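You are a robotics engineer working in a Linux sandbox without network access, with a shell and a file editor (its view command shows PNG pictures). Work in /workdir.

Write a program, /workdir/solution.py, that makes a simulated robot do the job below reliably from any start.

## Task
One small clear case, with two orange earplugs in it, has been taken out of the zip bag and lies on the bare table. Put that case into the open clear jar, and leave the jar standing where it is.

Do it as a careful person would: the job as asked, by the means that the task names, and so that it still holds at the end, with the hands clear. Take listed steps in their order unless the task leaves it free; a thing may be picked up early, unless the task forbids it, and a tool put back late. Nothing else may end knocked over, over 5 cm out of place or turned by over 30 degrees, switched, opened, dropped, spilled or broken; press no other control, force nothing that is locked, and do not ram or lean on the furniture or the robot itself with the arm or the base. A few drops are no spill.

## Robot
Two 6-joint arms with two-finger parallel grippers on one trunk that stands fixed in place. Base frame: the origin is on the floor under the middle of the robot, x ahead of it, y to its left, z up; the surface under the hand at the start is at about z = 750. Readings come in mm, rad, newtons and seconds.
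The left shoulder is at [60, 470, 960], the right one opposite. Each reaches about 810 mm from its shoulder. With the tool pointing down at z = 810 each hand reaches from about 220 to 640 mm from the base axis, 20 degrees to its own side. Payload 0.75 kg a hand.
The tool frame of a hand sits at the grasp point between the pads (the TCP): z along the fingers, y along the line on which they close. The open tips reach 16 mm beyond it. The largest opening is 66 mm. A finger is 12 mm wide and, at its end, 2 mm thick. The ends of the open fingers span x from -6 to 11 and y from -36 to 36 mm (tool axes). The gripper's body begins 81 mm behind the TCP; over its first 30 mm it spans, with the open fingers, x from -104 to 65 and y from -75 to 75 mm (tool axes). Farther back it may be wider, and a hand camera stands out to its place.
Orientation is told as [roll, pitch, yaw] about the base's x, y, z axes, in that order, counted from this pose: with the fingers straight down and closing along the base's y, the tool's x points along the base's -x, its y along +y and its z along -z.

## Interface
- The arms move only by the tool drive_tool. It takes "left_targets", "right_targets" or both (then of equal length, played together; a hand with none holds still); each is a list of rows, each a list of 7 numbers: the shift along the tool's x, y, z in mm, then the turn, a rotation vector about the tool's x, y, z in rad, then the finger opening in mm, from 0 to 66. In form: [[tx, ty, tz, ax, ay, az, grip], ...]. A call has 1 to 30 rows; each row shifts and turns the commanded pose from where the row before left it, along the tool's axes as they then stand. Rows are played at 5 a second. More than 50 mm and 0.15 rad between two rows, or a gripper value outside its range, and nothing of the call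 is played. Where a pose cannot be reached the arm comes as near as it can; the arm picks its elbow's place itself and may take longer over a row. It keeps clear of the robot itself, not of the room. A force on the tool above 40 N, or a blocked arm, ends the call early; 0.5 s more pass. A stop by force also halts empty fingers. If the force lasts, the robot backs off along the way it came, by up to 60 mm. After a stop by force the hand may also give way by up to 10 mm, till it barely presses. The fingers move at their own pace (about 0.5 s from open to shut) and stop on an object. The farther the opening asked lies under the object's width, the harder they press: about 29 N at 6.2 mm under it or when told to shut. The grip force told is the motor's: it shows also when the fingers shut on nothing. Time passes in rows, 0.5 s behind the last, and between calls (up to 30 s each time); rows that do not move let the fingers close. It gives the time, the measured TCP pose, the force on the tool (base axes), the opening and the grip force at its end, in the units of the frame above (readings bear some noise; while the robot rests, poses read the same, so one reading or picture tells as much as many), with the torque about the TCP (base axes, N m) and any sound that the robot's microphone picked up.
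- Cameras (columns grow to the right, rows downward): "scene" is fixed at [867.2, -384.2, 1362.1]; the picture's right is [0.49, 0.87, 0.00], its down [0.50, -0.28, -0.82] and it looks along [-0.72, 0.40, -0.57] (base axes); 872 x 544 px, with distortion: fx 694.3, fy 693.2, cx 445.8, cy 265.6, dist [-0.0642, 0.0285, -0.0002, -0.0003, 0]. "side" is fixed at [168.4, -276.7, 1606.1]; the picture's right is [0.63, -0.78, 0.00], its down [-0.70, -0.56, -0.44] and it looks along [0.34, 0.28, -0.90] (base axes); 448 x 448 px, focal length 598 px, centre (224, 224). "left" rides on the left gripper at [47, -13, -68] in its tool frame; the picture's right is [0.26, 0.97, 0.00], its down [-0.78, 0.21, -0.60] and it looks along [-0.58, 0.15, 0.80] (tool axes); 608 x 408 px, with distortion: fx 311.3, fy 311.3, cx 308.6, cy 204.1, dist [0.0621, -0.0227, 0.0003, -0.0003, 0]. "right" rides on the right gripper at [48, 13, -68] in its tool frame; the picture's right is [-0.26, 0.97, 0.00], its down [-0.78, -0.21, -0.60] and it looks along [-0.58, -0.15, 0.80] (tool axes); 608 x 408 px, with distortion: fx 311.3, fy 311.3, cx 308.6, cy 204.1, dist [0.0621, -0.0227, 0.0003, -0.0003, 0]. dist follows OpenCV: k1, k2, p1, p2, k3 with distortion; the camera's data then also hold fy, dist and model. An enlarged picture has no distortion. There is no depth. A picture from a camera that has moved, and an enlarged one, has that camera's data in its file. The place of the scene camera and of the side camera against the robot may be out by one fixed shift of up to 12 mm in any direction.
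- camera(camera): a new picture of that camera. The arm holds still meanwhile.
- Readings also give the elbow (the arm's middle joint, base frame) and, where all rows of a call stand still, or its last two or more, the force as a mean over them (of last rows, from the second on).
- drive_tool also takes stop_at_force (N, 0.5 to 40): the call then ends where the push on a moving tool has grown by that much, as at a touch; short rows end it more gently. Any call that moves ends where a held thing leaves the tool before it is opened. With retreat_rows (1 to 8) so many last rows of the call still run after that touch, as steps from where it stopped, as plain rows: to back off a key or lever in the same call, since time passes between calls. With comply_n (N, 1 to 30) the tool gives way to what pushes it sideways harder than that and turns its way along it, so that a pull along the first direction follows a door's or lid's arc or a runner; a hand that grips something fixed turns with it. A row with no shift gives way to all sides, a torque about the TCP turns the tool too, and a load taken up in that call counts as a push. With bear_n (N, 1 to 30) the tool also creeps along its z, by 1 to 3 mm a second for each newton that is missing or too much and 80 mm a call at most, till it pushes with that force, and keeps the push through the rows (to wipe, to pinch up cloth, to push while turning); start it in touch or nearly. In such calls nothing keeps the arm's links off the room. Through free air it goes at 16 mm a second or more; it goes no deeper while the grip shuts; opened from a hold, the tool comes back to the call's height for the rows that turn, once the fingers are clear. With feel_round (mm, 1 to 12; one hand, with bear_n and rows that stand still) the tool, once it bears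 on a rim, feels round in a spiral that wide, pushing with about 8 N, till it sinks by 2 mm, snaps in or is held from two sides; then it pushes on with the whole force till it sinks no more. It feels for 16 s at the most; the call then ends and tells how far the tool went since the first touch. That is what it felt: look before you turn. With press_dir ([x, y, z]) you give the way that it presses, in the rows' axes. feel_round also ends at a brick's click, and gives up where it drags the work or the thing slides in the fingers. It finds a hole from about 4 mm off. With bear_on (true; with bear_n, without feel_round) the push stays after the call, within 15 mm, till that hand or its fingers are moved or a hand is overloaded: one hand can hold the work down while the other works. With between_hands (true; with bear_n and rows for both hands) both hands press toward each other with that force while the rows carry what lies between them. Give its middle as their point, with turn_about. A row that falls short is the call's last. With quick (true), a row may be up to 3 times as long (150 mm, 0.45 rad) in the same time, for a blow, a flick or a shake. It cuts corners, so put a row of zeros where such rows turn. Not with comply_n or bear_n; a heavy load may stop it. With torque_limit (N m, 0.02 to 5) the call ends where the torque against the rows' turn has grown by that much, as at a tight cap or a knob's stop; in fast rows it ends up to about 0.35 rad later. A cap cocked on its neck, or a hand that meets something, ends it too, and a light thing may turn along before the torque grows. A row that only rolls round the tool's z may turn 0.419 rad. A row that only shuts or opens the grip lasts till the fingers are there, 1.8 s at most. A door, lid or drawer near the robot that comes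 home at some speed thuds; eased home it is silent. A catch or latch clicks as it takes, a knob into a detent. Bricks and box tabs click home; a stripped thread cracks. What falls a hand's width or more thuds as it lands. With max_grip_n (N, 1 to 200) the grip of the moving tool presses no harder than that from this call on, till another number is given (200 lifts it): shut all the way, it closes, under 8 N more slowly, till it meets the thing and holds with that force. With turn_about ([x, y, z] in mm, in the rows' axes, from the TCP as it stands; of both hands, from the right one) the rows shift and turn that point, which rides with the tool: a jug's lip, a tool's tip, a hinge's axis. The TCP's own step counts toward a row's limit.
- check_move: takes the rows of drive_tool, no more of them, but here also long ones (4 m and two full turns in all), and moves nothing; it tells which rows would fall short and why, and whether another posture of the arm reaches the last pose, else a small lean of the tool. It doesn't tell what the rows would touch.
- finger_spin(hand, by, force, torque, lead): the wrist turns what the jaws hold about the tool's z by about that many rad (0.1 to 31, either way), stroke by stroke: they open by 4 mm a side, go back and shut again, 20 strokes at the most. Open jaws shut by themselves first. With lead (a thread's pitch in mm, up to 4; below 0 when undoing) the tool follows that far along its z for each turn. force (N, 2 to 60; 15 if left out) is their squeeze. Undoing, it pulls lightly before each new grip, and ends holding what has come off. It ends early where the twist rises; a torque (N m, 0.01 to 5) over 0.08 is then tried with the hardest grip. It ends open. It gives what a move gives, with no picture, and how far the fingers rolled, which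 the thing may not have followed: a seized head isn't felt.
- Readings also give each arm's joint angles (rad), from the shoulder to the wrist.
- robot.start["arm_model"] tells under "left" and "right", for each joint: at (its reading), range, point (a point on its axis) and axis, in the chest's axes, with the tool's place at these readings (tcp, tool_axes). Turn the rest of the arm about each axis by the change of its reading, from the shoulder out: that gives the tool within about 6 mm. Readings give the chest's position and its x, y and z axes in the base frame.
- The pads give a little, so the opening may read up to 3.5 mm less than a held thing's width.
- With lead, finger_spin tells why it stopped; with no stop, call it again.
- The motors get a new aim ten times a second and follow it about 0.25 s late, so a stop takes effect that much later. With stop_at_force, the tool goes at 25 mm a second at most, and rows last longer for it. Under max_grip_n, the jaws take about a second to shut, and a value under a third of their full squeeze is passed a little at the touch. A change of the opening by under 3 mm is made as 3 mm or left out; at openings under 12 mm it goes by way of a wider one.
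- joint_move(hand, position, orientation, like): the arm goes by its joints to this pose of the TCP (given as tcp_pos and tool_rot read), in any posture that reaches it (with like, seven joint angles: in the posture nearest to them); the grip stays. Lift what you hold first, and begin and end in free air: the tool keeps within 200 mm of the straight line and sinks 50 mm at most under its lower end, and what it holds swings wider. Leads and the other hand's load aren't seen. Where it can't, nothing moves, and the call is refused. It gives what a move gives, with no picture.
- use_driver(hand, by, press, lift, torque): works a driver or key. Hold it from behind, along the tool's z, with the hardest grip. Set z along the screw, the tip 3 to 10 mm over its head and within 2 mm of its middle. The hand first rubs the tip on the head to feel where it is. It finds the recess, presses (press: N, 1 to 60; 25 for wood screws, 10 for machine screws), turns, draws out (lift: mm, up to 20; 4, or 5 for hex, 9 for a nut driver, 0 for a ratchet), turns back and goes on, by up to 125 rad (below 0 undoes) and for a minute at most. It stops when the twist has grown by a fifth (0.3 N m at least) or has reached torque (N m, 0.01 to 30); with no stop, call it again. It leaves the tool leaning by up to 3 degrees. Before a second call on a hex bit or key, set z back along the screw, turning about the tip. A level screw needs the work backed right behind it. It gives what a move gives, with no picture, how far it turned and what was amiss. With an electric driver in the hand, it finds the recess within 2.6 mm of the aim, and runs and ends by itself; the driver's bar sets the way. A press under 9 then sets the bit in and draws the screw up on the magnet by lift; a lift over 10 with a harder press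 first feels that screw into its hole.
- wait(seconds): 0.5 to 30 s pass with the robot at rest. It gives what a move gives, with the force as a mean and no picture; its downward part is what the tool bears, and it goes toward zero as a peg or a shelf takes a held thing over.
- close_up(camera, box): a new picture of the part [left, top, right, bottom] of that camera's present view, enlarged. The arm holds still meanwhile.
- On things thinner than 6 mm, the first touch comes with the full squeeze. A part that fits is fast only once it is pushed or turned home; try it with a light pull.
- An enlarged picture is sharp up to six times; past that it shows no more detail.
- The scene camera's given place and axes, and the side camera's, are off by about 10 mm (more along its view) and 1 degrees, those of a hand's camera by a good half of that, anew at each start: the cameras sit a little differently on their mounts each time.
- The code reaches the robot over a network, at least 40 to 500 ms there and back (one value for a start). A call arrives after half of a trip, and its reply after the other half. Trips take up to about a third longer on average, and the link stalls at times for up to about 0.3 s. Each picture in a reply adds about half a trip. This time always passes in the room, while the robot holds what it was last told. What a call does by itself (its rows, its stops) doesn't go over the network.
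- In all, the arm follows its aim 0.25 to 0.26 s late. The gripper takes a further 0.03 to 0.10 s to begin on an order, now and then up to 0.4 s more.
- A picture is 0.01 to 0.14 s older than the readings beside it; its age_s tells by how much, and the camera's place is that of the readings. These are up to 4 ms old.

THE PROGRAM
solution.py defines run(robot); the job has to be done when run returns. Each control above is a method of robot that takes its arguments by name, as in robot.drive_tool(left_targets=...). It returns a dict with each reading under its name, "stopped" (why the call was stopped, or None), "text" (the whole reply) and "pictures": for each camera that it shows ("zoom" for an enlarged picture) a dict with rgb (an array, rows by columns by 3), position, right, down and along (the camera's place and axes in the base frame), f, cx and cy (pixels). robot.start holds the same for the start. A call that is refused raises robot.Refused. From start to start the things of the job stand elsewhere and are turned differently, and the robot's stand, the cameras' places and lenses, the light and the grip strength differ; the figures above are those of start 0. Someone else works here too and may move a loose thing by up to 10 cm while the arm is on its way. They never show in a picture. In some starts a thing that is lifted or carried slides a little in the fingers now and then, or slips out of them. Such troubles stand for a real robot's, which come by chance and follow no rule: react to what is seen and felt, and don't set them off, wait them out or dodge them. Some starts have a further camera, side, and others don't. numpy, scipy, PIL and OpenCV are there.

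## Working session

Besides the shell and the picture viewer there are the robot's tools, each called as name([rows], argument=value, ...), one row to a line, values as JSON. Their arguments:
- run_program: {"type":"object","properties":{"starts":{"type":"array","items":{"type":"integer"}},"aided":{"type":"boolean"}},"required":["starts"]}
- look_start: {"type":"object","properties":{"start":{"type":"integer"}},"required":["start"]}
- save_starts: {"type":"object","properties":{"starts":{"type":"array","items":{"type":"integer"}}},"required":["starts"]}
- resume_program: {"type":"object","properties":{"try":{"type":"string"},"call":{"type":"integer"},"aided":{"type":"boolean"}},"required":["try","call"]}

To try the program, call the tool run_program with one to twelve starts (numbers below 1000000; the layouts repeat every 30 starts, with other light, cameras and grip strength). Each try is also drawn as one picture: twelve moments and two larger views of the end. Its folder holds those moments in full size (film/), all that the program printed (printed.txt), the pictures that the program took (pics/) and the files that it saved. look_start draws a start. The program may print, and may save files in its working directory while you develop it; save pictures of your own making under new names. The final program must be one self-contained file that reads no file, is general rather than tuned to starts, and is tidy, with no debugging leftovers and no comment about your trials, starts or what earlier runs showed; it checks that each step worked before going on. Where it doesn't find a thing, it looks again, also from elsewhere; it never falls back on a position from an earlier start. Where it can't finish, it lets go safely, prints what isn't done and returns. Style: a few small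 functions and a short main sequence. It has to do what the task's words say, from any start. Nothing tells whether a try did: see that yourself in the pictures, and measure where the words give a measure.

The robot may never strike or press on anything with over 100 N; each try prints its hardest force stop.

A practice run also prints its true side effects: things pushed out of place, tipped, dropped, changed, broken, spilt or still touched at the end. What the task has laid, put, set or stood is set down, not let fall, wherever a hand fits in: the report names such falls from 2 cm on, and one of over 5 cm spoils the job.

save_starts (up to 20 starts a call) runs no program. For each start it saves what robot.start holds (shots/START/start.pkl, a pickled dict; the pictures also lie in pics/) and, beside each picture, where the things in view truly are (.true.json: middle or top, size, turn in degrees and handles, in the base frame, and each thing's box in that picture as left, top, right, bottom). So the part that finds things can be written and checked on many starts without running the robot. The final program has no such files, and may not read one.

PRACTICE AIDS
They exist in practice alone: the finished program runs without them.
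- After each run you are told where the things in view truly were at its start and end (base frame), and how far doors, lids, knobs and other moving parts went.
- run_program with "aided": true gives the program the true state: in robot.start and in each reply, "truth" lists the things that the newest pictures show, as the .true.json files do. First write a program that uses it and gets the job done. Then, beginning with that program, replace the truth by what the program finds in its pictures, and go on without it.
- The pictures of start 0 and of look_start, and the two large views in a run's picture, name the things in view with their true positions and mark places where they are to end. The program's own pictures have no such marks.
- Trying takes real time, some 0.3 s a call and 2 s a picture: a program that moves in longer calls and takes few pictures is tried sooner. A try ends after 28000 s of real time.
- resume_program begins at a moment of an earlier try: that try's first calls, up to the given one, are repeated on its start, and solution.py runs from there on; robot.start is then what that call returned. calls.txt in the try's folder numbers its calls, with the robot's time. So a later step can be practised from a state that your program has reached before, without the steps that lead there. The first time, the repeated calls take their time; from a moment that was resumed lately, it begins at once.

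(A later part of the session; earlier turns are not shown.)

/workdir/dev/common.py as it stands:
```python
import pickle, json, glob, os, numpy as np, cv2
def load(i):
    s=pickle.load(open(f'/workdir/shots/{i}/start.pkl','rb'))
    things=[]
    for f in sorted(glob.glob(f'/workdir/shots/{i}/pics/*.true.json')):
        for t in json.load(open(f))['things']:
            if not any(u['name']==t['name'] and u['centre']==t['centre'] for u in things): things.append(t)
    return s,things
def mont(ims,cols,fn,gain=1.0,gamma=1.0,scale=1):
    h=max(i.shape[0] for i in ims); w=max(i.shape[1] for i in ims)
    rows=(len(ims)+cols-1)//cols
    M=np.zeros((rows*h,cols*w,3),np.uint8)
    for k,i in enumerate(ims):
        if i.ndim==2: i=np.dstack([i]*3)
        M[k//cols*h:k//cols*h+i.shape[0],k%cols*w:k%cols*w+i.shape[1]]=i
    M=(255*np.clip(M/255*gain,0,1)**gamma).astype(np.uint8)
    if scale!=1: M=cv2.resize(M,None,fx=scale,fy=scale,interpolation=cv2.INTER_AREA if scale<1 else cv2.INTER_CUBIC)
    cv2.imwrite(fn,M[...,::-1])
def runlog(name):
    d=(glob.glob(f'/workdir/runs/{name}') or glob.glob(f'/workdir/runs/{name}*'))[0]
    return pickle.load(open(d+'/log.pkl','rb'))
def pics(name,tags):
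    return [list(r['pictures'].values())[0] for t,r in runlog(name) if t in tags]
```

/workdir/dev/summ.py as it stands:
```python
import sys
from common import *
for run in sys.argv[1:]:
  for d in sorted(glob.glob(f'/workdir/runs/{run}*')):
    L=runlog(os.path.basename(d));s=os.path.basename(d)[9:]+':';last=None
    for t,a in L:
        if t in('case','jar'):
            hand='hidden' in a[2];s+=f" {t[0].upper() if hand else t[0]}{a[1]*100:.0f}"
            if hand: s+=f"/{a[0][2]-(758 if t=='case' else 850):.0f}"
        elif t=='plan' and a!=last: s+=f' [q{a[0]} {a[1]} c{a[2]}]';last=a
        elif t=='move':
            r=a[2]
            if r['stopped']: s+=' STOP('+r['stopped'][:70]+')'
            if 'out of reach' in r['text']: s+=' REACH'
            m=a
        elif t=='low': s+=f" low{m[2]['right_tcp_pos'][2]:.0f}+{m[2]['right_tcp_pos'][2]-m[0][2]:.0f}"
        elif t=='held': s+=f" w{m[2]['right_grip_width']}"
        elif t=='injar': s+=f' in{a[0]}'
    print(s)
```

run_program(starts=[1,2,3,4,6,7,8,9,29], aided=true)

```text
start 1: the program ran to its end; ended at 77 s after 39 calls; force stops 0; side effects: none; picture: runs/011_start1/film.png
truly, at the start (base frame, mm): earplug case middle [421.0, -247.0, 755.0], turned -156.0 degrees; knobbed jar middle [505.0, -48.0, 800.0], turned -160.0 degrees; jar lid middle [350.0, 110.0, 772.0], turned 180.0 degrees; case lid middle [421.0, -247.0, 765.0], turned to -0.0 degrees (shut 0.0, open 170.0); earplug middle [415.0, -250.0, 757.0], turned -63.0 degrees; earplug middle [427.0, -244.0, 757.0], turned 117.0 degrees; case lid middle [594.0, -13.0, 784.0], turned to -0.0 degrees (shut 0.0, open 170.0); earplug middle [593.0, -6.0, 775.0], turned -177.0 degrees; earplug middle [595.0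, -19.0, 775.0], turned 3.0 degrees; case lid middle [596.0, -50.0, 784.0], turned to -0.0 degrees (shut 0.0, open 170.0); earplug case middle [594.0, -13.0, 773.0], turned -90.0 degrees; earplug middle [589.0, -52.0, 775.0], turned -79.0 degrees; case lid middle [594.0, -9.0, 766.0], turned to -0.0 degrees (shut 0.0, open 170.0); earplug middle [586.0, -11.0, 758.0], turned -81.0 degrees; earplug case middle [596.0, -50.0, 773.0], turned -172.0 degrees; earplug middle [602.0, -48.0, 775.0], turned 101.0 degrees
truly, at the end (base frame, mm): earplug case middle [508.0, -43.0, 757.0], turned 152.0 degrees; knobbed jar middle [505.0, -48.0, 800.0], turned -160.0 degrees; case lid middle [453.0, 342.0, 769.0], turned to -0.0 degrees (shut 0.0, open 170.0); case lid middle [454.0, 422.0, 769.0], turned to -0.0 degrees (shut 0.0, open 170.0); spare case middle [453.0, 342.0, 759.0], turned -96.0 degrees; spare case middle [454.0, 422.0, 759.0], turned -83.0 degrees; sorting tray middle [480.0, 380.0, 761.0], turned -88.0 degrees; case lid middle [507.0, 418.0, 769.0], turned to -0.0 degrees (shut 0.0, open 170.0); case lid middle [505.0, 335.0, 769.0], turned to -0.0 degrees (shut 0.0, open 170.0); spare case middle [507.0, 418.0, 759.0], turned -92.0 degrees; spare case middle [505.0, 335.0, 759.0], turned -87.0 degrees; jar lid middle [350.0, 110.0, 772.0], turned 180.0 degrees
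truly, parts that move: case lid turns from 0 (shut) to 170 (open) degrees: -0 at the start, -0 to -0 on the way, -0 at the end; case lid turns from 0 (shut) to 170 (open) degrees: -0 at the start, -0 to -0 on the way, -0 at the end; case lid turns from 0 (shut) to 170 (open) degrees: -0 at the start, -0 to -0 on the way, -0 at the end; case lid turns from 0 (shut) to 170 (open) degrees: -0 at the start, -0 to -0 on the way, -0 at the end; case lid turns from 0 (shut) to 170 (open) degrees: -0 at the start, -0 to -0 on the way, -0 at the end; case lid turns from 0 (shut) to 170 (open) degrees: -0 at the start, -0 to -0 on the way, -0 at the end; case lid turns from 0 (shut) to 170 (open) degrees: -0 at the start, -0 to -0 on the way, -0 at the end; case lid turns from 0 (shut) to 170 (open) degrees: -0 at the start, -0 to -0 on the way, -0 at the end
mode sweep
The case is in the jar.

start 2: the program ran to its end; ended at 73 s after 36 calls; force stops 0; side effects: none; picture: runs/011_start2/film.png
truly, at the start (base frame, mm): earplug case middle [402.0, -210.0, 755.0], turned -133.0 degrees; knobbed jar middle [505.0, -48.0, 800.0], turned -160.0 degrees; jar lid middle [350.0, 110.0, 772.0], turned 180.0 degrees; case lid middle [594.0, -13.0, 784.0], turned to -0.0 degrees (shut 0.0, open 170.0); earplug middle [593.0, -6.0, 775.0], turned -177.0 degrees; earplug middle [595.0, -19.0, 775.0], turned 3.0 degrees; earplug case middle [594.0, -13.0, 773.0], turned -90.0 degrees; case lid middle [596.0, -50.0, 784.0], turned to -0.0 degrees (shut 0.0, open 170.0); earplug middle [589.0, -52.0, 775.0], turned -79.0 degrees; case lid middle [594.0, -9.0, 766.0], turned to -0.0 degrees (shut 0.0, open 170.0); earplug middle [586.0, -11.0, 758.0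], turned -81.0 degrees; case lid middle [402.0, -210.0, 765.0], turned to -0.0 degrees (shut 0.0, open 170.0); earplug case middle [596.0, -50.0, 773.0], turned -172.0 degrees; earplug middle [602.0, -48.0, 775.0], turned 101.0 degrees; case lid middle [595.0, -46.0, 766.0], turned to -0.0 degrees (shut 0.0, open 170.0); earplug middle [406.0, -204.0, 757.0], turned 140.0 degrees
truly, at the end (base frame, mm): earplug case middle [509.0, -43.0, 757.0], turned -67.0 degrees; knobbed jar middle [505.0, -48.0, 800.0], turned -160.0 degrees; case lid middle [453.0, 342.0, 769.0], turned to -0.0 degrees (shut 0.0, open 170.0); case lid middle [454.0, 422.0, 769.0], turned to -0.0 degrees (shut 0.0, open 170.0); spare case middle [453.0, 342.0, 759.0], turned -96.0 degrees; spare case middle [454.0, 422.0, 759.0], turned -83.0 degrees; sorting tray middle [480.0, 380.0, 761.0], turned -88.0 degrees; case lid middle [507.0, 418.0, 769.0], turned to -0.0 degrees (shut 0.0, open 170.0); spare case middle [507.0, 418.0, 759.0], turned -92.0 degrees; jar lid middle [350.0, 110.0, 772.0], turned 180.0 degrees
truly, parts that move: case lid turns from 0 (shut) to 170 (open) degrees: -0 at the start, -0 to -0 on the way, -0 at the end; case lid turns from 0 (shut) to 170 (open) degrees: -0 at the start, -0 to -0 on the way, -0 at the end; case lid turns from 0 (shut) to 170 (open) degrees: -0 at the start, -0 to -0 on the way, -0 at the end; case lid turns from 0 (shut) to 170 (open) degrees: -0 at the start, -0 to -0 on the way, -0 at the end; case lid turns from 0 (shut) to 170 (open) degrees: -0 at the start, -0 to -0 on the way, -0 at the end; case lid turns from 0 (shut) to 170 (open) degrees: -0 at the start, -0 to -0 on the way, -0 at the end; case lid turns from 0 (shut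) to 170 (open) degrees: -0 at the start, -0 to -0 on the way, -0 at the end; case lid turns from 0 (shut) to 170 (open) degrees: -0 at the start, -0 to -0 on the way, -0 at the end
mode case_off:0
The case is in the jar.

start 3: the program ran to its end; ended at 74 s after 35 calls; force stops 0; side effects: none; picture: runs/011_start3/film.png
truly, at the start (base frame, mm): earplug case middle [459.0, -280.0, 755.0], turned -18.0 degrees; knobbed jar middle [505.0, -98.0, 800.0], turned -160.0 degrees; jar lid middle [350.0, 60.0, 772.0], turned 180.0 degrees; case lid middle [594.0, -63.0, 784.0], turned to -0.0 degrees (shut 0.0, open 170.0); earplug middle [593.0, -56.0, 775.0], turned -177.0 degrees; case lid middle [453.0, 292.0, 769.0], turned to -0.0 degrees (shut 0.0, open 170.0); earplug middle [595.0, -70.0, 775.0], turned 3.0 degrees; earplug case middle [594.0, -63.0, 773.0], turned -90.0 degrees; case lid middle [594.0, -59.0, 766.0], turned to -0.0 degrees (shut 0.0, open 170.0); earplug middle [586.0, -61.0, 758.0], turned -81.0 degrees; case lid middle [596.0, -100.0, 784.0], turned to -0.0 degrees (shut 0.0, open 170.0); spare case middle [453.0, 292.0, 759.0], turned -96.0 degrees; earplug middle [589.0, -102.0, 775.0], turned -80.0 degrees; case lid middle [505.0, 285.0, 769.0], turned to -0.0 degrees (shut 0.0, open 170.0); earplug case middle [594.0, -60.0, 756.0], turned -174.0 degrees; earplug middle [600.0, -58.0, 758.0], turned 99.0 degrees
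truly, at the end (base frame, mm): earplug case middle [506.0, -93.0, 757.0], turned -31.0 degrees; knobbed jar middle [505.0, -98.0, 800.0], turned -160.0 degrees; case lid middle [454.0, 372.0, 769.0], turned to -0.0 degrees (shut 0.0, open 170.0); case lid middle [453.0, 292.0, 769.0], turned to -0.0 degrees (shut 0.0, open 170.0); spare case middle [454.0, 372.0, 759.0], turned -83.0 degrees; spare case middle [453.0, 292.0, 759.0], turned -96.0 degrees; case lid middle [507.0, 368.0, 769.0], turned to -0.0 degrees (shut 0.0, open 170.0); sorting tray middle [480.0, 330.0, 761.0], turned -88.0 degrees; spare case middle [507.0, 368.0, 759.0], turned -92.0 degrees; case lid middle [505.0, 285.0, 769.0], turned to -0.0 degrees (shut 0.0, open 170.0); spare case middle [505.0, 285.0, 759.0], turned -87.0 degrees; spare zip bag middle [477.0, 603.0, 751.0]
truly, parts that move: case lid turns from 0 (shut) to 170 (open) degrees: -0 at the start, -0 to -0 on the way, -0 at the end; case lid turns from 0 (shut) to 170 (open) degrees: -0 at the start, -0 to -0 on the way, -0 at the end; case lid turns from 0 (shut) to 170 (open) degrees: -0 at the start, -0 to -0 on the way, -0 at the end; case lid turns from 0 (shut) to 170 (open) degrees: -0 at the start, -0 to -0 on the way, -0 at the end; case lid turns from 0 (shut) to 170 (open) degrees: -0 at the start, -0 to -0 on the way, -0 at the end; case lid turns from 0 (shut) to 170 (open) degrees: -0 at the start, -0 to -0 on the way, -0 at the end; case lid turns from 0 (shut) to 170 (open) degrees: -0 at the start, -0 to -0 on the way, -0 at the end; case lid turns from 0 (shut) to 170 (open) degrees: -0 at the start, -0 to -0 on the way, -0 at the end
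mode case_off:120
The case is in the jar.

start 4: the program ran to its end; ended at 128 s after 61 calls; force stops 0; side effects: none; picture: runs/011_start4/film.png
truly, at the start (base frame, mm): earplug case middle [450.0, -207.0, 755.0], turned 147.0 degrees; knobbed jar middle [555.0, -48.0, 800.0], turned -160.0 degrees; jar lid middle [400.0, 110.0, 772.0], turned 180.0 degrees; case lid middle [450.0, -207.0, 765.0], turned to -0.0 degrees (shut 0.0, open 170.0); earplug middle [444.0, -204.0, 757.0], turned -120.0 degrees; earplug middle [456.0, -210.0, 757.0], turned 60.0 degrees
truly, at the end (base frame, mm): earplug case middle [552.0, -37.0, 757.0], turned 159.0 degrees; knobbed jar middle [555.0, -48.0, 800.0], turned -160.0 degrees; case lid middle [503.0, 342.0, 769.0], turned to -0.0 degrees (shut 0.0, open 170.0); case lid middle [504.0, 422.0, 769.0], turned to -0.0 degrees (shut 0.0, open 170.0); spare case middle [503.0, 342.0, 759.0], turned -96.0 degrees; spare case middle [504.0, 422.0, 759.0], turned -83.0 degrees; sorting tray middle [530.0, 380.0, 761.0], turned -88.0 degrees; case lid middle [555.0, 335.0, 769.0], turned to -0.0 degrees (shut 0.0, open 170.0); case lid middle [557.0, 418.0, 769.0], turned to -0.0 degrees (shut 0.0, open 170.0); spare case middle [555.0, 335.0, 759.0], turned -87.0 degrees; spare case middle [557.0, 418.0, 759.0], turned -92.0 degrees; jar lid middle [400.0, 110.0, 772.0], turned 180.0 degrees
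truly, parts that move: case lid turns from 0 (shut) to 170 (open) degrees: -0 at the start, -0 to -0 on the way, -0 at the end; case lid turns from 0 (shut) to 170 (open) degrees: -0 at the start, -0 to -0 on the way, -0 at the end; case lid turns from 0 (shut) to 170 (open) degrees: -0 at the start, -0 to -0 on the way, -0 at the end; case lid turns from 0 (shut) to 170 (open) degrees: -0 at the start, -0 to -0 on the way, -0 at the end; case lid turns from 0 (shut) to 170 (open) degrees: -0 at the start, -0 to -0 on the way, -0 at the end; case lid turns from 0 (shut) to 170 (open) degrees: -0 at the start, -0 to -0 on the way, -0 at the end; case lid turns from 0 (shut) to 170 (open) degrees: -0 at the start, -0 to -0 on the way, -0 at the end; case lid turns from 0 (shut) to 170 (open) degrees: -0 at the start, -0 to -0 on the way, -0 at the end
mode jar_off:30
The case is in the jar.

start 6: the program ran to its end; ended at 73 s after 34 calls; force stops 0; side effects: none; picture: runs/011_start6/film.png
truly, at the start (base frame, mm): earplug case middle [385.0, -249.0, 755.0], turned 34.0 degrees; knobbed jar middle [505.0, -48.0, 800.0], turned -160.0 degrees; case lid middle [385.0, -249.0, 765.0], turned to -0.0 degrees (shut 0.0, open 170.0); earplug middle [380.0, -253.0, 757.0], turned -53.0 degrees; earplug middle [390.0, -245.0, 757.0], turned 127.0 degrees; jar lid middle [350.0, 110.0, 772.0], turned 180.0 degrees; case lid middle [594.0, -13.0, 784.0], turned to -0.0 degrees (shut 0.0, open 170.0); case lid middle [596.0, -50.0, 784.0], turned to -0.0 degrees (shut 0.0, open 170.0); earplug middle [593.0, -6.0, 775.0], turned -177.0 degrees; earplug middle [589.0, -52.0, 775.0], turned -79.0 degrees; earplug middle [595.0, -19.0, 775.0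], turned 3.0 degrees; earplug case middle [594.0, -13.0, 773.0], turned -90.0 degrees; earplug middle [586.0, -11.0, 758.0], turned -81.0 degrees; case lid middle [594.0, -9.0, 766.0], turned to -0.0 degrees (shut 0.0, open 170.0); earplug case middle [596.0, -50.0, 773.0], turned -172.0 degrees; earplug middle [602.0, -48.0, 775.0], turned 101.0 degrees
truly, at the end (base frame, mm): earplug case middle [487.0, -52.0, 764.0], turned 103.0 degrees; knobbed jar middle [505.0, -48.0, 800.0], turned -160.0 degrees; case lid middle [453.0, 342.0, 769.0], turned to -0.0 degrees (shut 0.0, open 170.0); case lid middle [454.0, 422.0, 769.0], turned to -0.0 degrees (shut 0.0, open 170.0); spare case middle [453.0, 342.0, 759.0], turned -96.0 degrees; spare case middle [454.0, 422.0, 759.0], turned -83.0 degrees; sorting tray middle [480.0, 380.0, 761.0], turned -88.0 degrees; jar lid middle [350.0, 110.0, 772.0], turned 180.0 degrees
truly, parts that move: case lid turns from 0 (shut) to 170 (open) degrees: -0 at the start, -0 to -0 on the way, -0 at the end; case lid turns from 0 (shut) to 170 (open) degrees: -0 at the start, -0 to -0 on the way, -0 at the end; case lid turns from 0 (shut) to 170 (open) degrees: -0 at the start, -0 to -0 on the way, -0 at the end; case lid turns from 0 (shut) to 170 (open) degrees: -0 at the start, -0 to -0 on the way, -0 at the end; case lid turns from 0 (shut) to 170 (open) degrees: -0 at the start, -0 to -0 on the way, -0 at the end; case lid turns from 0 (shut) to 170 (open) degrees: -0 at the start, -0 to -0 on the way, -0 at the end; case lid turns from 0 (shut) to 170 (open) degrees: -0 at the start, -0 to -0 on the way, -0 at the end; case lid turns from 0 (shut) to 170 (open) degrees: -0 at the start, -0 to -0 on the way, -0 at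 the end
mode jar_off:270
The case is in the jar.

start 7: the program ran to its end; ended at 171 s after 88 calls; force stops 0; side effects: none; picture: runs/011_start7/film.png
truly, at the start (base frame, mm): earplug case middle [426.0, -251.0, 755.0], turned 68.0 degrees; knobbed jar middle [505.0, -48.0, 800.0], turned -160.0 degrees; jar lid middle [350.0, 110.0, 772.0], turned 180.0 degrees; case lid middle [426.0, -251.0, 765.0], turned to -0.0 degrees (shut 0.0, open 170.0); earplug middle [424.0, -258.0, 757.0], turned -19.0 degrees; earplug middle [428.0, -245.0, 757.0], turned 161.0 degrees; case lid middle [594.0, -13.0, 784.0], turned to -0.0 degrees (shut 0.0, open 170.0); case lid middle [596.0, -50.0, 784.0], turned to -0.0 degrees (shut 0.0, open 170.0); earplug middle [589.0, -52.0, 775.0], turned -80.0 degrees; earplug middle [593.0, -6.0, 775.0], turned -177.0 degrees; earplug middle [595.0, -20.0, 775.0], turned 3.0 degrees; earplug case middle [594.0, -13.0, 773.0], turned -90.0 degrees; earplug middle [586.0, -11.0, 758.0], turned -81.0 degrees; case lid middle [594.0, -9.0, 766.0], turned to -0.0 degrees (shut 0.0, open 170.0); earplug case middle [596.0, -50.0, 773.0], turned -172.0 degrees; earplug middle [602.0, -49.0, 775.0], turned 101.0 degrees
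truly, at the end (base frame, mm): earplug case middle [427.0, -253.0, 755.0], turned 68.0 degrees; knobbed jar middle [505.0, -48.0, 800.0], turned -160.0 degrees; case lid middle [453.0, 342.0, 769.0], turned to -0.0 degrees (shut 0.0, open 170.0); case lid middle [454.0, 422.0, 769.0], turned to -0.0 degrees (shut 0.0, open 170.0); case lid middle [427.0, -254.0, 765.0], turned to -0.0 degrees (shut 0.0, open 170.0); spare case middle [453.0, 342.0, 759.0], turned -96.0 degrees; spare case middle [454.0, 422.0, 759.0], turned -83.0 degrees; earplug middle [425.0, -257.0, 757.0], turned -17.0 degrees; earplug middle [428.0, -245.0, 757.0], turned 162.0 degrees; sorting tray middle [480.0, 380.0, 761.0], turned -88.0 degrees; case lid middle [507.0, 418.0, 769.0], turned to -0.0 degrees (shut 0.0, open 170.0); case lid middle [505.0, 335.0, 769.0], turned to -0.0 degrees (shut 0.0, open 170.0); spare case middle [507.0, 418.0, 759.0], turned -92.0 degrees; spare case middle [505.0, 335.0, 759.0], turned -87.0 degrees; jar lid middle [350.0, 110.0, 772.0], turned 180.0 degrees
truly, parts that move: case lid turns from 0 (shut) to 170 (open) degrees: -0 at the start, -0 to -0 on the way, -0 at the end; case lid turns from 0 (shut) to 170 (open) degrees: -0 at the start, -0 to -0 on the way, -0 at the end; case lid turns from 0 (shut) to 170 (open) degrees: -0 at the start, -0 to -0 on the way, -0 at the end; case lid turns from 0 (shut) to 170 (open) degrees: -0 at the start, -0 to -0 on the way, -0 at the end; case lid turns from 0 (shut) to 170 (open) degrees: -0 at the start, -0 to -0 on the way, -0 at the end; case lid turns from 0 (shut) to 170 (open) degrees: -0 at the start, -0 to -0 on the way, -0 at the end; case lid turns from 0 (shut) to 170 (open) degrees: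 -0 at the start, -0 to -0 on the way, -0 at the end; case lid turns from 0 (shut) to 170 (open) degrees: -0 at the start, -0 to -0 on the way, -0 at the end
mode nojar
Not done: the case is not in the jar.

start 8: the program ran to its end; ended at 79 s after 35 calls; force stops 0; side effects: none; picture: runs/011_start8/film.png
truly, at the start (base frame, mm): earplug case middle [456.0, -276.0, 755.0], turned 167.0 degrees; knobbed jar middle [505.0, -98.0, 800.0], turned -160.0 degrees; jar lid middle [350.0, 60.0, 772.0], turned 180.0 degrees; case lid middle [456.0, -276.0, 765.0], turned to -0.0 degrees (shut 0.0, open 170.0); earplug middle [449.0, -275.0, 757.0], turned -101.0 degrees; earplug middle [463.0, -277.0, 757.0], turned 80.0 degrees; case lid middle [594.0, -63.0, 784.0], turned to -0.0 degrees (shut 0.0, open 170.0); earplug middle [593.0, -56.0, 775.0], turned -177.0 degrees; earplug middle [595.0, -69.0, 775.0], turned 3.0 degrees; earplug case middle [594.0, -63.0, 773.0], turned -90.0 degrees; case lid middle [596.0, -100.0, 784.0], turned to -0.0 degrees (shut 0.0, open 170.0); case lid middle [453.0, 292.0, 769.0], turned to -0.0 degrees (shut 0.0, open 170.0); earplug middle [589.0, -102.0, 775.0], turned -79.0 degrees; case lid middle [594.0, -59.0, 766.0], turned to -0.0 degrees (shut 0.0, open 170.0); earplug middle [586.0, -61.0, 758.0], turned -81.0 degrees; earplug case middle [596.0, -100.0, 773.0], turned -172.0 degrees
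truly, at the end (base frame, mm): earplug case middle [505.0, -96.0, 757.0], turned 151.0 degrees; knobbed jar middle [505.0, -98.0, 800.0], turned -160.0 degrees; case lid middle [454.0, 372.0, 769.0], turned to -0.0 degrees (shut 0.0, open 170.0); case lid middle [453.0, 292.0, 769.0], turned to -0.0 degrees (shut 0.0, open 170.0); spare case middle [454.0, 372.0, 759.0], turned -83.0 degrees; spare case middle [453.0, 292.0, 759.0], turned -96.0 degrees; sorting tray middle [480.0, 330.0, 761.0], turned -88.0 degrees; spare zip bag middle [477.0, 603.0, 751.0]
truly, parts that move: case lid turns from 0 (shut) to 170 (open) degrees: -0 at the start, -0 to -0 on the way, -0 at the end; case lid turns from 0 (shut) to 170 (open) degrees: -0 at the start, -0 to -0 on the way, -0 at the end; case lid turns from 0 (shut) to 170 (open) degrees: -0 at the start, -0 to -0 on the way, -0 at the end; case lid turns from 0 (shut) to 170 (open) degrees: -0 at the start, -0 to -0 on the way, -0 at the end; case lid turns from 0 (shut) to 170 (open) degrees: -0 at the start, -0 to -0 on the way, -0 at the end; case lid turns from 0 (shut) to 170 (open) degrees: -0 at the start, -0 to -0 on the way, -0 at the end; case lid turns from 0 (shut) to 170 (open) degrees: -0 at the start, -0 to -0 on the way, -0 at the end; case lid turns from 0 (shut) to 170 (open) degrees: -0 at the start, -0 to -0 on the way, -0 at the end
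mode unsure
The case is in the jar.

start 9: the program ran to its end; ended at 115 s after 56 calls; force stops 0; side effects: none; picture: runs/011_start9/film.png
truly, at the start (base frame, mm): earplug case middle [405.0, -71.0, 755.0], turned -164.0 degrees; knobbed jar middle [505.0, -48.0, 800.0], turned -160.0 degrees; jar lid middle [350.0, 110.0, 772.0], turned 180.0 degrees; case lid middle [405.0, -71.0, 765.0], turned to -0.0 degrees (shut 0.0, open 170.0); earplug middle [399.0, -74.0, 757.0], turned -71.0 degrees; earplug middle [411.0, -68.0, 757.0], turned 109.0 degrees; case lid middle [594.0, -13.0, 784.0], turned to -0.0 degrees (shut 0.0, open 170.0); earplug middle [593.0, -6.0, 775.0], turned -177.0 degrees; earplug middle [595.0, -19.0, 775.0], turned 3.0 degrees; earplug case middle [594.0, -13.0, 773.0], turned -90.0 degrees; case lid middle [594.0, -9.0, 766.0], turned to -0.0 degrees (shut 0.0, open 170.0); earplug middle [586.0, -11.0, 758.0], turned -81.0 degrees; case lid middle [596.0, -50.0, 784.0], turned to -0.0 degrees (shut 0.0, open 170.0); case lid middle [453.0, 342.0, 769.0], turned to -0.0 degrees (shut 0.0, open 170.0); earplug middle [589.0, -52.0, 775.0], turned -79.0 degrees; earplug case middle [594.0, -9.0, 756.0], turned -174.0 degrees
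truly, at the end (base frame, mm): earplug case middle [511.0, -46.0, 757.0], turned -160.0 degrees; knobbed jar middle [505.0, -48.0, 800.0], turned -160.0 degrees; case lid middle [453.0, 342.0, 769.0], turned to -0.0 degrees (shut 0.0, open 170.0); case lid middle [454.0, 422.0, 769.0], turned to -0.0 degrees (shut 0.0, open 170.0); spare case middle [453.0, 342.0, 759.0], turned -96.0 degrees; spare case middle [454.0, 422.0, 759.0], turned -83.0 degrees; sorting tray middle [480.0, 380.0, 761.0], turned -88.0 degrees; case lid middle [505.0, 335.0, 769.0], turned to -0.0 degrees (shut 0.0, open 170.0); case lid middle [507.0, 418.0, 769.0], turned to -0.0 degrees (shut 0.0, open 170.0); spare case middle [505.0, 335.0, 759.0], turned -87.0 degrees; spare case middle [507.0, 418.0, 759.0], turned -92.0 degrees; jar lid middle [350.0, 110.0, 772.0], turned 180.0 degrees
truly, parts that move: case lid turns from 0 (shut) to 170 (open) degrees: -0 at the start, -0 to -0 on the way, -0 at the end; case lid turns from 0 (shut) to 170 (open) degrees: -0 at the start, -0 to -0 on the way, -0 at the end; case lid turns from 0 (shut) to 170 (open) degrees: -0 at the start, -0 to -0 on the way, -0 at the end; case lid turns from 0 (shut) to 170 (open) degrees: -0 at the start, -0 to -0 on the way, -0 at the end; case lid turns from 0 (shut) to 170 (open) degrees: -0 at the start, -0 to -0 on the way, -0 at the end; case lid turns from 0 (shut) to 170 (open) degrees: -0 at the start, -0 to -0 on the way, -0 at the end; case lid turns from 0 (shut) to 170 (open) degrees: -0 at the start, -0 to -0 on the way, -0 at the end; case lid turns from 0 (shut) to 170 (open) degrees: -0 at the start, -0 to -0 on the way, -0 at the end
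mode late
The case is in the jar.

start 29: the program ran to its end; ended at 132 s after 72 calls; force stops 0; side effects: jar was pushed out of place; picture: runs/011_start29/film.png
truly, at the start (base frame, mm): earplug case middle [537.0, -151.0, 755.0], turned 124.0 degrees; knobbed jar middle [605.0, -48.0, 800.0], turned -160.0 degrees; jar lid middle [450.0, 110.0, 772.0], turned 180.0 degrees; case lid middle [537.0, -151.0, 765.0], turned to -0.0 degrees (shut 0.0, open 170.0); earplug middle [532.0, -146.0, 757.0], turned -143.0 degrees; earplug middle [541.0, -156.0, 757.0], turned 37.0 degrees
truly, at the end (base frame, mm): earplug case middle [556.0, 1.0, 757.0], turned 160.0 degrees; knobbed jar middle [550.0, -14.0, 800.0], turned -161.0 degrees; case lid middle [553.0, 342.0, 769.0], turned to -0.0 degrees (shut 0.0, open 170.0); case lid middle [554.0, 422.0, 769.0], turned to -0.0 degrees (shut 0.0, open 170.0); spare case middle [553.0, 342.0, 759.0], turned -96.0 degrees; spare case middle [554.0, 422.0, 759.0], turned -83.0 degrees; sorting tray middle [580.0, 380.0, 761.0], turned -88.0 degrees; case lid middle [605.0, 335.0, 769.0], turned to -0.0 degrees (shut 0.0, open 170.0); case lid middle [607.0, 418.0, 769.0], turned to -0.0 degrees (shut 0.0, open 170.0); jar lid middle [450.0, 110.0, 772.0], turned 180.0 degrees; spare case middle [605.0, 335.0, 759.0], turned -87.0 degrees; spare case middle [607.0, 418.0, 759.0], turned -92.0 degrees
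truly, parts that move: case lid turns from 0 (shut) to 170 (open) degrees: -0 at the start, -0 to -0 on the way, -0 at the end; case lid turns from 0 (shut) to 170 (open) degrees: -0 at the start, -0 to -0 on the way, -0 at the end; case lid turns from 0 (shut) to 170 (open) degrees: -0 at the start, -0 to -0 on the way, -0 at the end; case lid turns from 0 (shut) to 170 (open) degrees: -0 at the start, -0 to -0 on the way, -0 at the end; case lid turns from 0 (shut) to 170 (open) degrees: -0 at the start, -0 to -0 on the way, -0 at the end; case lid turns from 0 (shut) to 170 (open) degrees: -0 at the start, -0 to -0 on the way, -0 at the end; case lid turns from 0 (shut) to 170 (open) degrees: -0 at the start, -0 to -0 on the way, -0 at the end; case lid turns from 0 (shut) to 170 (open) degrees: -0 at the start, -0 to -0 on the way, -0 at the end
mode sweep
The case is in the jar.
```

```bash
cd /workdir/dev && python3 summ.py 011; cut -c1-130 ../runs/011_start29/trace.txt | sed -n 3,62p; python3 show.py all 011_start29
```

```text
1: J56/-9 C79/1 [q2s0.0 0 c-3] C86/4 C90/3 C92/1 low771+5 w34.5 J63/-9 J38/-11 J52/-5 J54/-3 J78/-3 in35
2: j60 c81 [q0s0.0 0 c-5] C82/3 j60 c81 [q0s0.0 0 c-4] C85/3 j61 c82 C86/3 C88/1 low772+8 w34.4 J68/-5 J47/-5 J55/-2 J53/-1 J71/-2 in33
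29: J7/5 J8/-3 J11/-1 J7/2 J54/0 C81/4 [q2s0.4 15 c32] C77/6 C77/5 C86/4 low773+2 w40.0 J58/-2 J40/-1 J44/-1 J43/-0 J44/-0 J44/-1 J16/-3 J18/-0 J16/0 J15/1 J50/-1 J56/-1 J42/-1 J53/1 J54/0 J73/1 in32
3: j55 c81 [q2s0.0 10 c0] C77/5 j56 c22 j59 c79 [q2s0.0 0 c-5] C79/6 j55 c79 C82/5 C89/3 low774+7 w34.3 J63/-7 J53/-5 J58/-2 J59/-2 J73/-2 in37
4: j57 c80 [q2s0.0 0 c-5] C81/7 j58 c18 j59 c77 [q2s0.2 0 c11] C83/3 C84/2 C85/3 low775+5 w34.6 STOP(stopped in row 8 (right hand): the held thing left the tool; the comma) c72 [q0s0.0 20 c6] C80/3 j19 j59 c72 [q2s0.2 0 c11] C78/4 j58 c8 j58 c72 C78/3 C80/1 C80/2 low770+7 w34.4 J32/1 J63/10 J33/8 J48/3 J47/3 J73/3 in31
6: j43 c78 [q0s0.0 0 c-3] C81/3 j43 c79 C84/2 C83/1 low771+7 w34.4 J52/-3 J70/-2 J48/-2 J61/1 J60/0 J78/-1 in27
7: j46 c80 [q0s0.0 0 c-4] C82/7 j46 c58 C87/4 C89/2 low772+4 w34.3
8: j59 c85 [q2s0.0 0 c-4] C83/6 j58 c21 j56 c73 [q2s0.0 0 c-5] C85/4 C88/2 low773+6 w34.5 J64/1 J52/-0 J60/1 J62/2 j60 c88
9: j41 j54 c74 [q1s0.0 30 c64] C69/13 j42 j54 c74 [q1s0.0 20 c26] C82/10 c73 [q1s0.0 20 c25] C70/12 j41 j54 c73 [q1s0.0 20 c26] C74/12 j20 j54 c73 C82/10 C87/7 low778+4 w36.0 J59/-5 J67/-3 J46/-2 J53/2 J56/2 J74/3 in35
move t=13.6 [ 543. -140. 1009.] off=[ 0.6 -1.6  0.8] w=58.0 F=[-28.8, -17.7, -11.4]  
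jar [513.89, -106.63, 855.11, 0.03, -0.02] q=0.07
move t=18.4 [ 443. -100. 1010.] off=[  2.4   1.7 -17.4] w=58.0 F=[8.2, 8.4, -2.2]  
jar [305.23, -10.2, 847.33, 0.0, 0.03] q=0.08
move t=23.3 [ 441. -293. 1010.] off=[ 2.3  3.5 -8.6] w=58.0 F=[17.6, 9.3, 4.7]  
jar [310.8, -435.22, 848.67, -0.03, -0.01] q=0.11
move t=27.9 [ 559. -298. 1010.] off=[0.  1.  1.7] w=58.0 F=[-29.4, -8.9, -11.1]  
jar [638.77, -440.01, 852.02, 0.02, -0.0] q=0.07
move t=33.3 [ 597. -178.  996.] off=[  3.2  -0.4 -16.6] w=58.0 F=[25.7, 9.6, 4.8]  
jar [605.9, -47.37, 850.31, 0.0, -0.01] q=0.54
move t=38.7 [ 537. -152. 1008.] off=[ 1.1 -0.6  1.5] w=58.0 F=[-27.9, -17.9, -11.6]  
case [536.26, -148.33, 762.14, 0.59] q=0.81
plan ['2s0.4', 15, 32]
move t=41.9 [ 519. -174.  933.] off=[ -1.    2.1 -17.3] w=58.0 F=[21.7, 13.9, 0.9]  
case [535.86, -150.76, 763.7, 0.57] q=0.77
plan ['2s0.4', 15, 32]
move t=46.0 [ 524. -171.  854.] off=[0.4 2.6 7.6] w=58.0 F=[4.7, 3.3, 6.5]  
case [535.64, -152.08, 763.25, 0.58] q=0.77
move t=50.0 [ 529. -164.  795.] off=[-0.8 -0.2  4.1] w=58.0 F=[-11.5, -8.2, 3.2]  
case [535.43, -152.94, 761.67, 0.58] q=0.86
move t=53.4 [ 534. -156.  770.] off=[-1.4 -1.2  2.4] w=58.0 F=[-17.8, -11.8, 4.1]  
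low 
move t=55.3 [ 534. -156.  770.] off=[-0.2 -0.6  2.3] w=40.0 F=[-17.9, -11.7, 4.0]  
held 
move t=57.8 [ 527. -167.  819.] off=[ -2.6   2.3 -17.4] w=34.6 F=[19.2, 12.9, -7.9]  
move t=60.3 [ 527. -167.  942.] off=[ -3.6   1.2 -22.3] w=34.6 F=[-2.6, -1.1, -9.3]  
move t=62.9 [ 643. -153.  919.] off=[-4.   2.2 -0.7] w=34.6 F=[-26.2, -10.0, -0.6]  
jar [605.88, -47.48, 848.02, -0.01, -0.01] q=0.58
move t=67.2 [636. -65. 899.] off=[-0.  -0.6  0.8] w=34.6 F=[-31.8, -17.9, -1.4]  
jar [604.58, -48.78, 849.44, -0.0, -0.01] q=0.40
move t=70.0 [605. -48. 877.] off=[ 5.7 -4.8 -9.6] w=34.6 F=[28.5, 14.9, 1.2]  
jar [596.02, -44.98, 849.41, -0.02, 0.0] q=0.44
move t=72.7 [590. -40. 875.] off=[ 6.2 -4.8 -7.3] w=34.6 F=[27.2, 14.5, 1.6]  
jar [582.68, -36.57, 849.73, -0.02, 0.01] q=0.43
move t=75.3 [577. -32. 872.] off=[ 7.2 -3.3 -4.9] w=34.6 F=[25.2, 14.3, 1.1]  
jar [570.01, -26.78, 849.71, -0.02, 0.01] q=0.44
move t=78.0 [563. -23. 870.] off=[ 6.7 -3.7 -2.8] w=34.6 F=[23.8, 13.4, 1.9]  
jar [556.51, -18.2, 849.45, -0.01, 0.02] q=0.44
move t=80.5 [563. -23. 928.] off=[ -1.8  -3.4 -31.6] w=34.6 F=[-2.1, -2.2, -8.1]  
move t=83.7 [ 543. -140. 1009.] off=[-1.8  2.6  1. ] w=34.6 F=[-29.4, -17.4, -11.6]  
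jar [530.54, -128.08, 847.23, 0.01, -0.09] q=0.16
move t=88.3 [ 443. -100. 1010.] off=[  3.5   2.2 -17. ] w=34.6 F=[26.0, 24.0, 6.7]  
jar [410.17, -137.86, 849.72, 0.03, 0.02] q=0.18
move t=93.1 [ 441. -293. 1010.] off=[ 0.6  2.7 -9. ] w=34.6 F=[18.6, 9.2, 3.7]  
jar [390.73, -315.47, 850.46, 0.02, 0.03] q=0.16
move t=97.2 [ 559. -298. 1010.] off=[-2.6  1.5  1.3] w=34.5 F=[-26.7, -9.6, -10.2]  
jar [503.23, -315.8, 851.09, -0.03, 0.01] q=0.15
move t=102.6 [ 597. -178.  996.] off=[  2.7  -1.2 -19.4] w=34.5 F=[29.1, 11.9, 4.6]  
jar [549.06, -15.57, 848.93, -0.0, -0.01] q=0.50
move t=106.9 [ 600. -108.  927.] off=[-0.5 -2.1  1. ] w=34.5 F=[-25.5, -14.2, -2.7]  
jar [549.46, -17.36, 848.96, -0.0, -0.01] q=0.56
move t=111.1 [577. -28. 897.] off=[-0.4 -1.4  0.1] w=34.5 F=[-29.7, -21.9, -3.1]  
jar [547.99, -19.54, 848.95, 0.01, -0.04] q=0.42
move t=113.9 [548. -18. 878.] off=[ -0.6  -3.  -24.2] w=34.5 F=[28.7, 20.3, -3.5]  
jar [549.28, -18.82, 850.54, -0.05, -0.04] q=0.53
move t=115.8 [550. -16. 876.] off=[ -2.4  -4.4 -20.6] w=34.5 F=[-11.1, -8.5, -5.7]  
jar [550.37, -17.89, 850.23, -0.04, -0.04] q=0.54
move t=118.1 [550. -16. 876.] off=[ -1.8  -3.  -16.7] w=41.5 F=[-12.2, -9.8, -5.0]  ['heard: thud']
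move t=119.4 [550. -16. 876.] off=[ -1.5  -2.9 -16. ] w=24.6 F=[-7.4, -5.6, -3.6]  
move t=121.8 [545. -26. 952.] off=[ -2.1   0.1 -28.4] w=24.6 F=[-4.1, -2.2, -8.1]  
```

View /workdir/runs/011_start29/film.png

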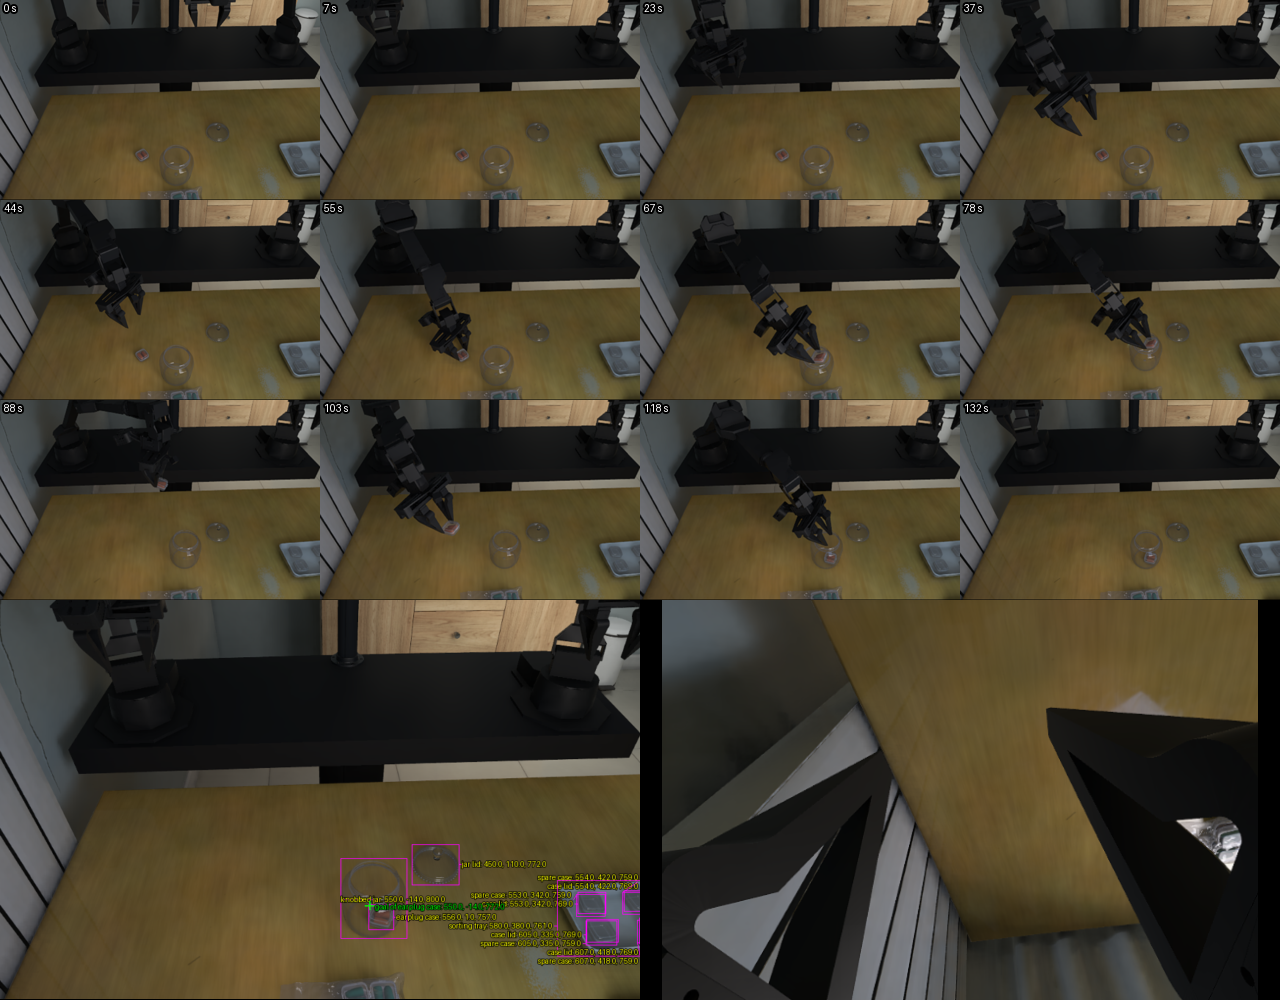

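```bash
cd /workdir/dev && cut -c1-330 ../runs/011_start4/trace.txt | sed -n 17,62p | grep -v "^plan"; python3 show.py all 011_start4
```

```text
move t=34.0 [ 444. -211.  796.] off=[-0.   2.2  2.5] w=57.9 F=[-12.7, -7.7, 2.8]  
case [446.47, -207.81, 761.2, 0.9] q=0.85
move t=37.2 [ 447. -210.  771.] off=[-0.5  1.4  4.7] w=57.9 F=[-5.5, -2.1, 5.5]  
low 
move t=39.0 [ 447. -210.  771.] off=[-0.6  1.4  3.7] w=34.6 F=[-11.4, -6.3, 4.6]  
held 
move t=41.1 [ 447. -210.  821.] off=[ -5.9  -2.8 -17.8] w=34.6 F=[0.5, 0.3, -9.7]  
move t=43.8 [ 447. -210.  943.] off=[ -2.4  -0.5 -40. ] w=0.0 F=[1.9, 1.2, 0.2] stopped in row 8 (right hand): the held thing left the tool; the commanded pose is now the measured one ['heard: thud', 'stopped in row 8 (right hand): the held thing left the tool; the commanded pose is now the measured one']
move t=45.0 [ 444. -211.  903.] off=[-0.4  0.1  0.2] w=57.9 F=[-8.3, -5.1, -2.7]  
move t=46.0 [ 444. -211.  925.] off=[ -2.   -1.1 -13.7] w=57.9 F=[-0.1, -0.1, -8.2]  
move t=51.7 [ 300. -380. 1080.] off=[ 2.7  0.  -2.8] w=57.9 F=[10.7, 5.1, 3.6]  
case [422.65, -204.45, 762.06, 0.94] q=0.72
move t=58.0 [ 447. -167.  926.] off=[ 1.4 -0.6  4.9] w=57.9 F=[-19.4, -17.0, -3.6]  
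case [425.63, -179.08, 760.95, 0.93] q=0.80
jar [400.9, 109.75, 857.03, 0.03, -0.0] q=0.19
jar [545.17, -55.49, 852.74, -0.02, 0.02] q=0.59
case [422.66, -204.41, 762.1, 0.94] q=0.72
move t=71.3 [ 432. -166.  933.] off=[ -0.8   0.6 -11.6] w=57.9 F=[16.4, 14.1, -0.4]  
case [417.05, -179.36, 761.93, 0.9] q=0.78
jar [557.04, -47.5, 851.58, 0.01, 0.02] q=0.58
case [475.97, -237.27, 761.47, 2.99] q=0.08
jar [545.14, -55.48, 852.74, -0.01, 0.02] q=0.58
case [422.67, -204.54, 762.12, 0.95] q=0.72
move t=82.7 [ 418. -180.  854.] off=[2.1 2.1 5.3] w=57.9 F=[2.5, 2.2, 4.5]  
case [422.04, -186.08, 761.04, 0.89] q=0.78
move t=86.3 [ 420. -188.  796.] off=[2.4 3.8 8.2] w=57.9 F=[2.3, 1.7, 5.7]  
case [425.95, -191.35, 758.99, 0.89] q=0.80
move t=88.3 [ 424. -195.  791.] off=[2.5 4.2 8.7] w=57.9 F=[2.1, 1.9, 5.4]  
case [427.28, -191.48, 759.79, 0.88] q=0.80
move t=91.1 [ 425. -196.  763.] off=[3.5 3.6 7.2] w=57.9 F=[1.3, 0.4, 5.3]  
low 
move t=92.9 [ 425. -196.  763.] off=[3.1 3.2 6.3] w=34.4 F=[-1.7, 0.1, 5.9]  
held 
move t=94.9 [ 425. -196.  813.] off=[ -4.5  -3.4 -13.5] w=34.4 F=[2.4, 1.1, -9.8]  
move t=97.3 [ 425. -196.  939.] off=[ -1.7  -2.  -15.6] w=34.4 F=[2.1, 1.2, -8.1]  
move t=101.3 [ 680. -110.  908.] off=[-2.2  2.3  1.6] w=34.4 F=[-27.6, -10.2, 0.4]  
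jar [545.36, -33.36, 851.38, 0.02, -0.07] q=0.32
move t=104.8 [ 598. -120.  934.] off=[  1.2  -0.2 -21.5] w=34.4 F=[27.6, 13.8, -1.2]  
jar [555.36, -45.27, 860.23, 0.05, -0.08] q=0.63
move t=108.1 [581. -58. 918.] off=[-0.4 -1.3  3.3] w=34.4 F=[-24.7, -18.0, -3.5]  
jar [550.41, -45.08, 858.15, -0.03, -0.04] q=0.33
move t=110.8 [551. -44. 883.] off=[ -0.3  -3.3 -23.1] w=34.4 F=[26.1, 17.8, -3.8]  
jar [554.06, -50.61, 853.44, 0.04, -0.05] q=0.48
```

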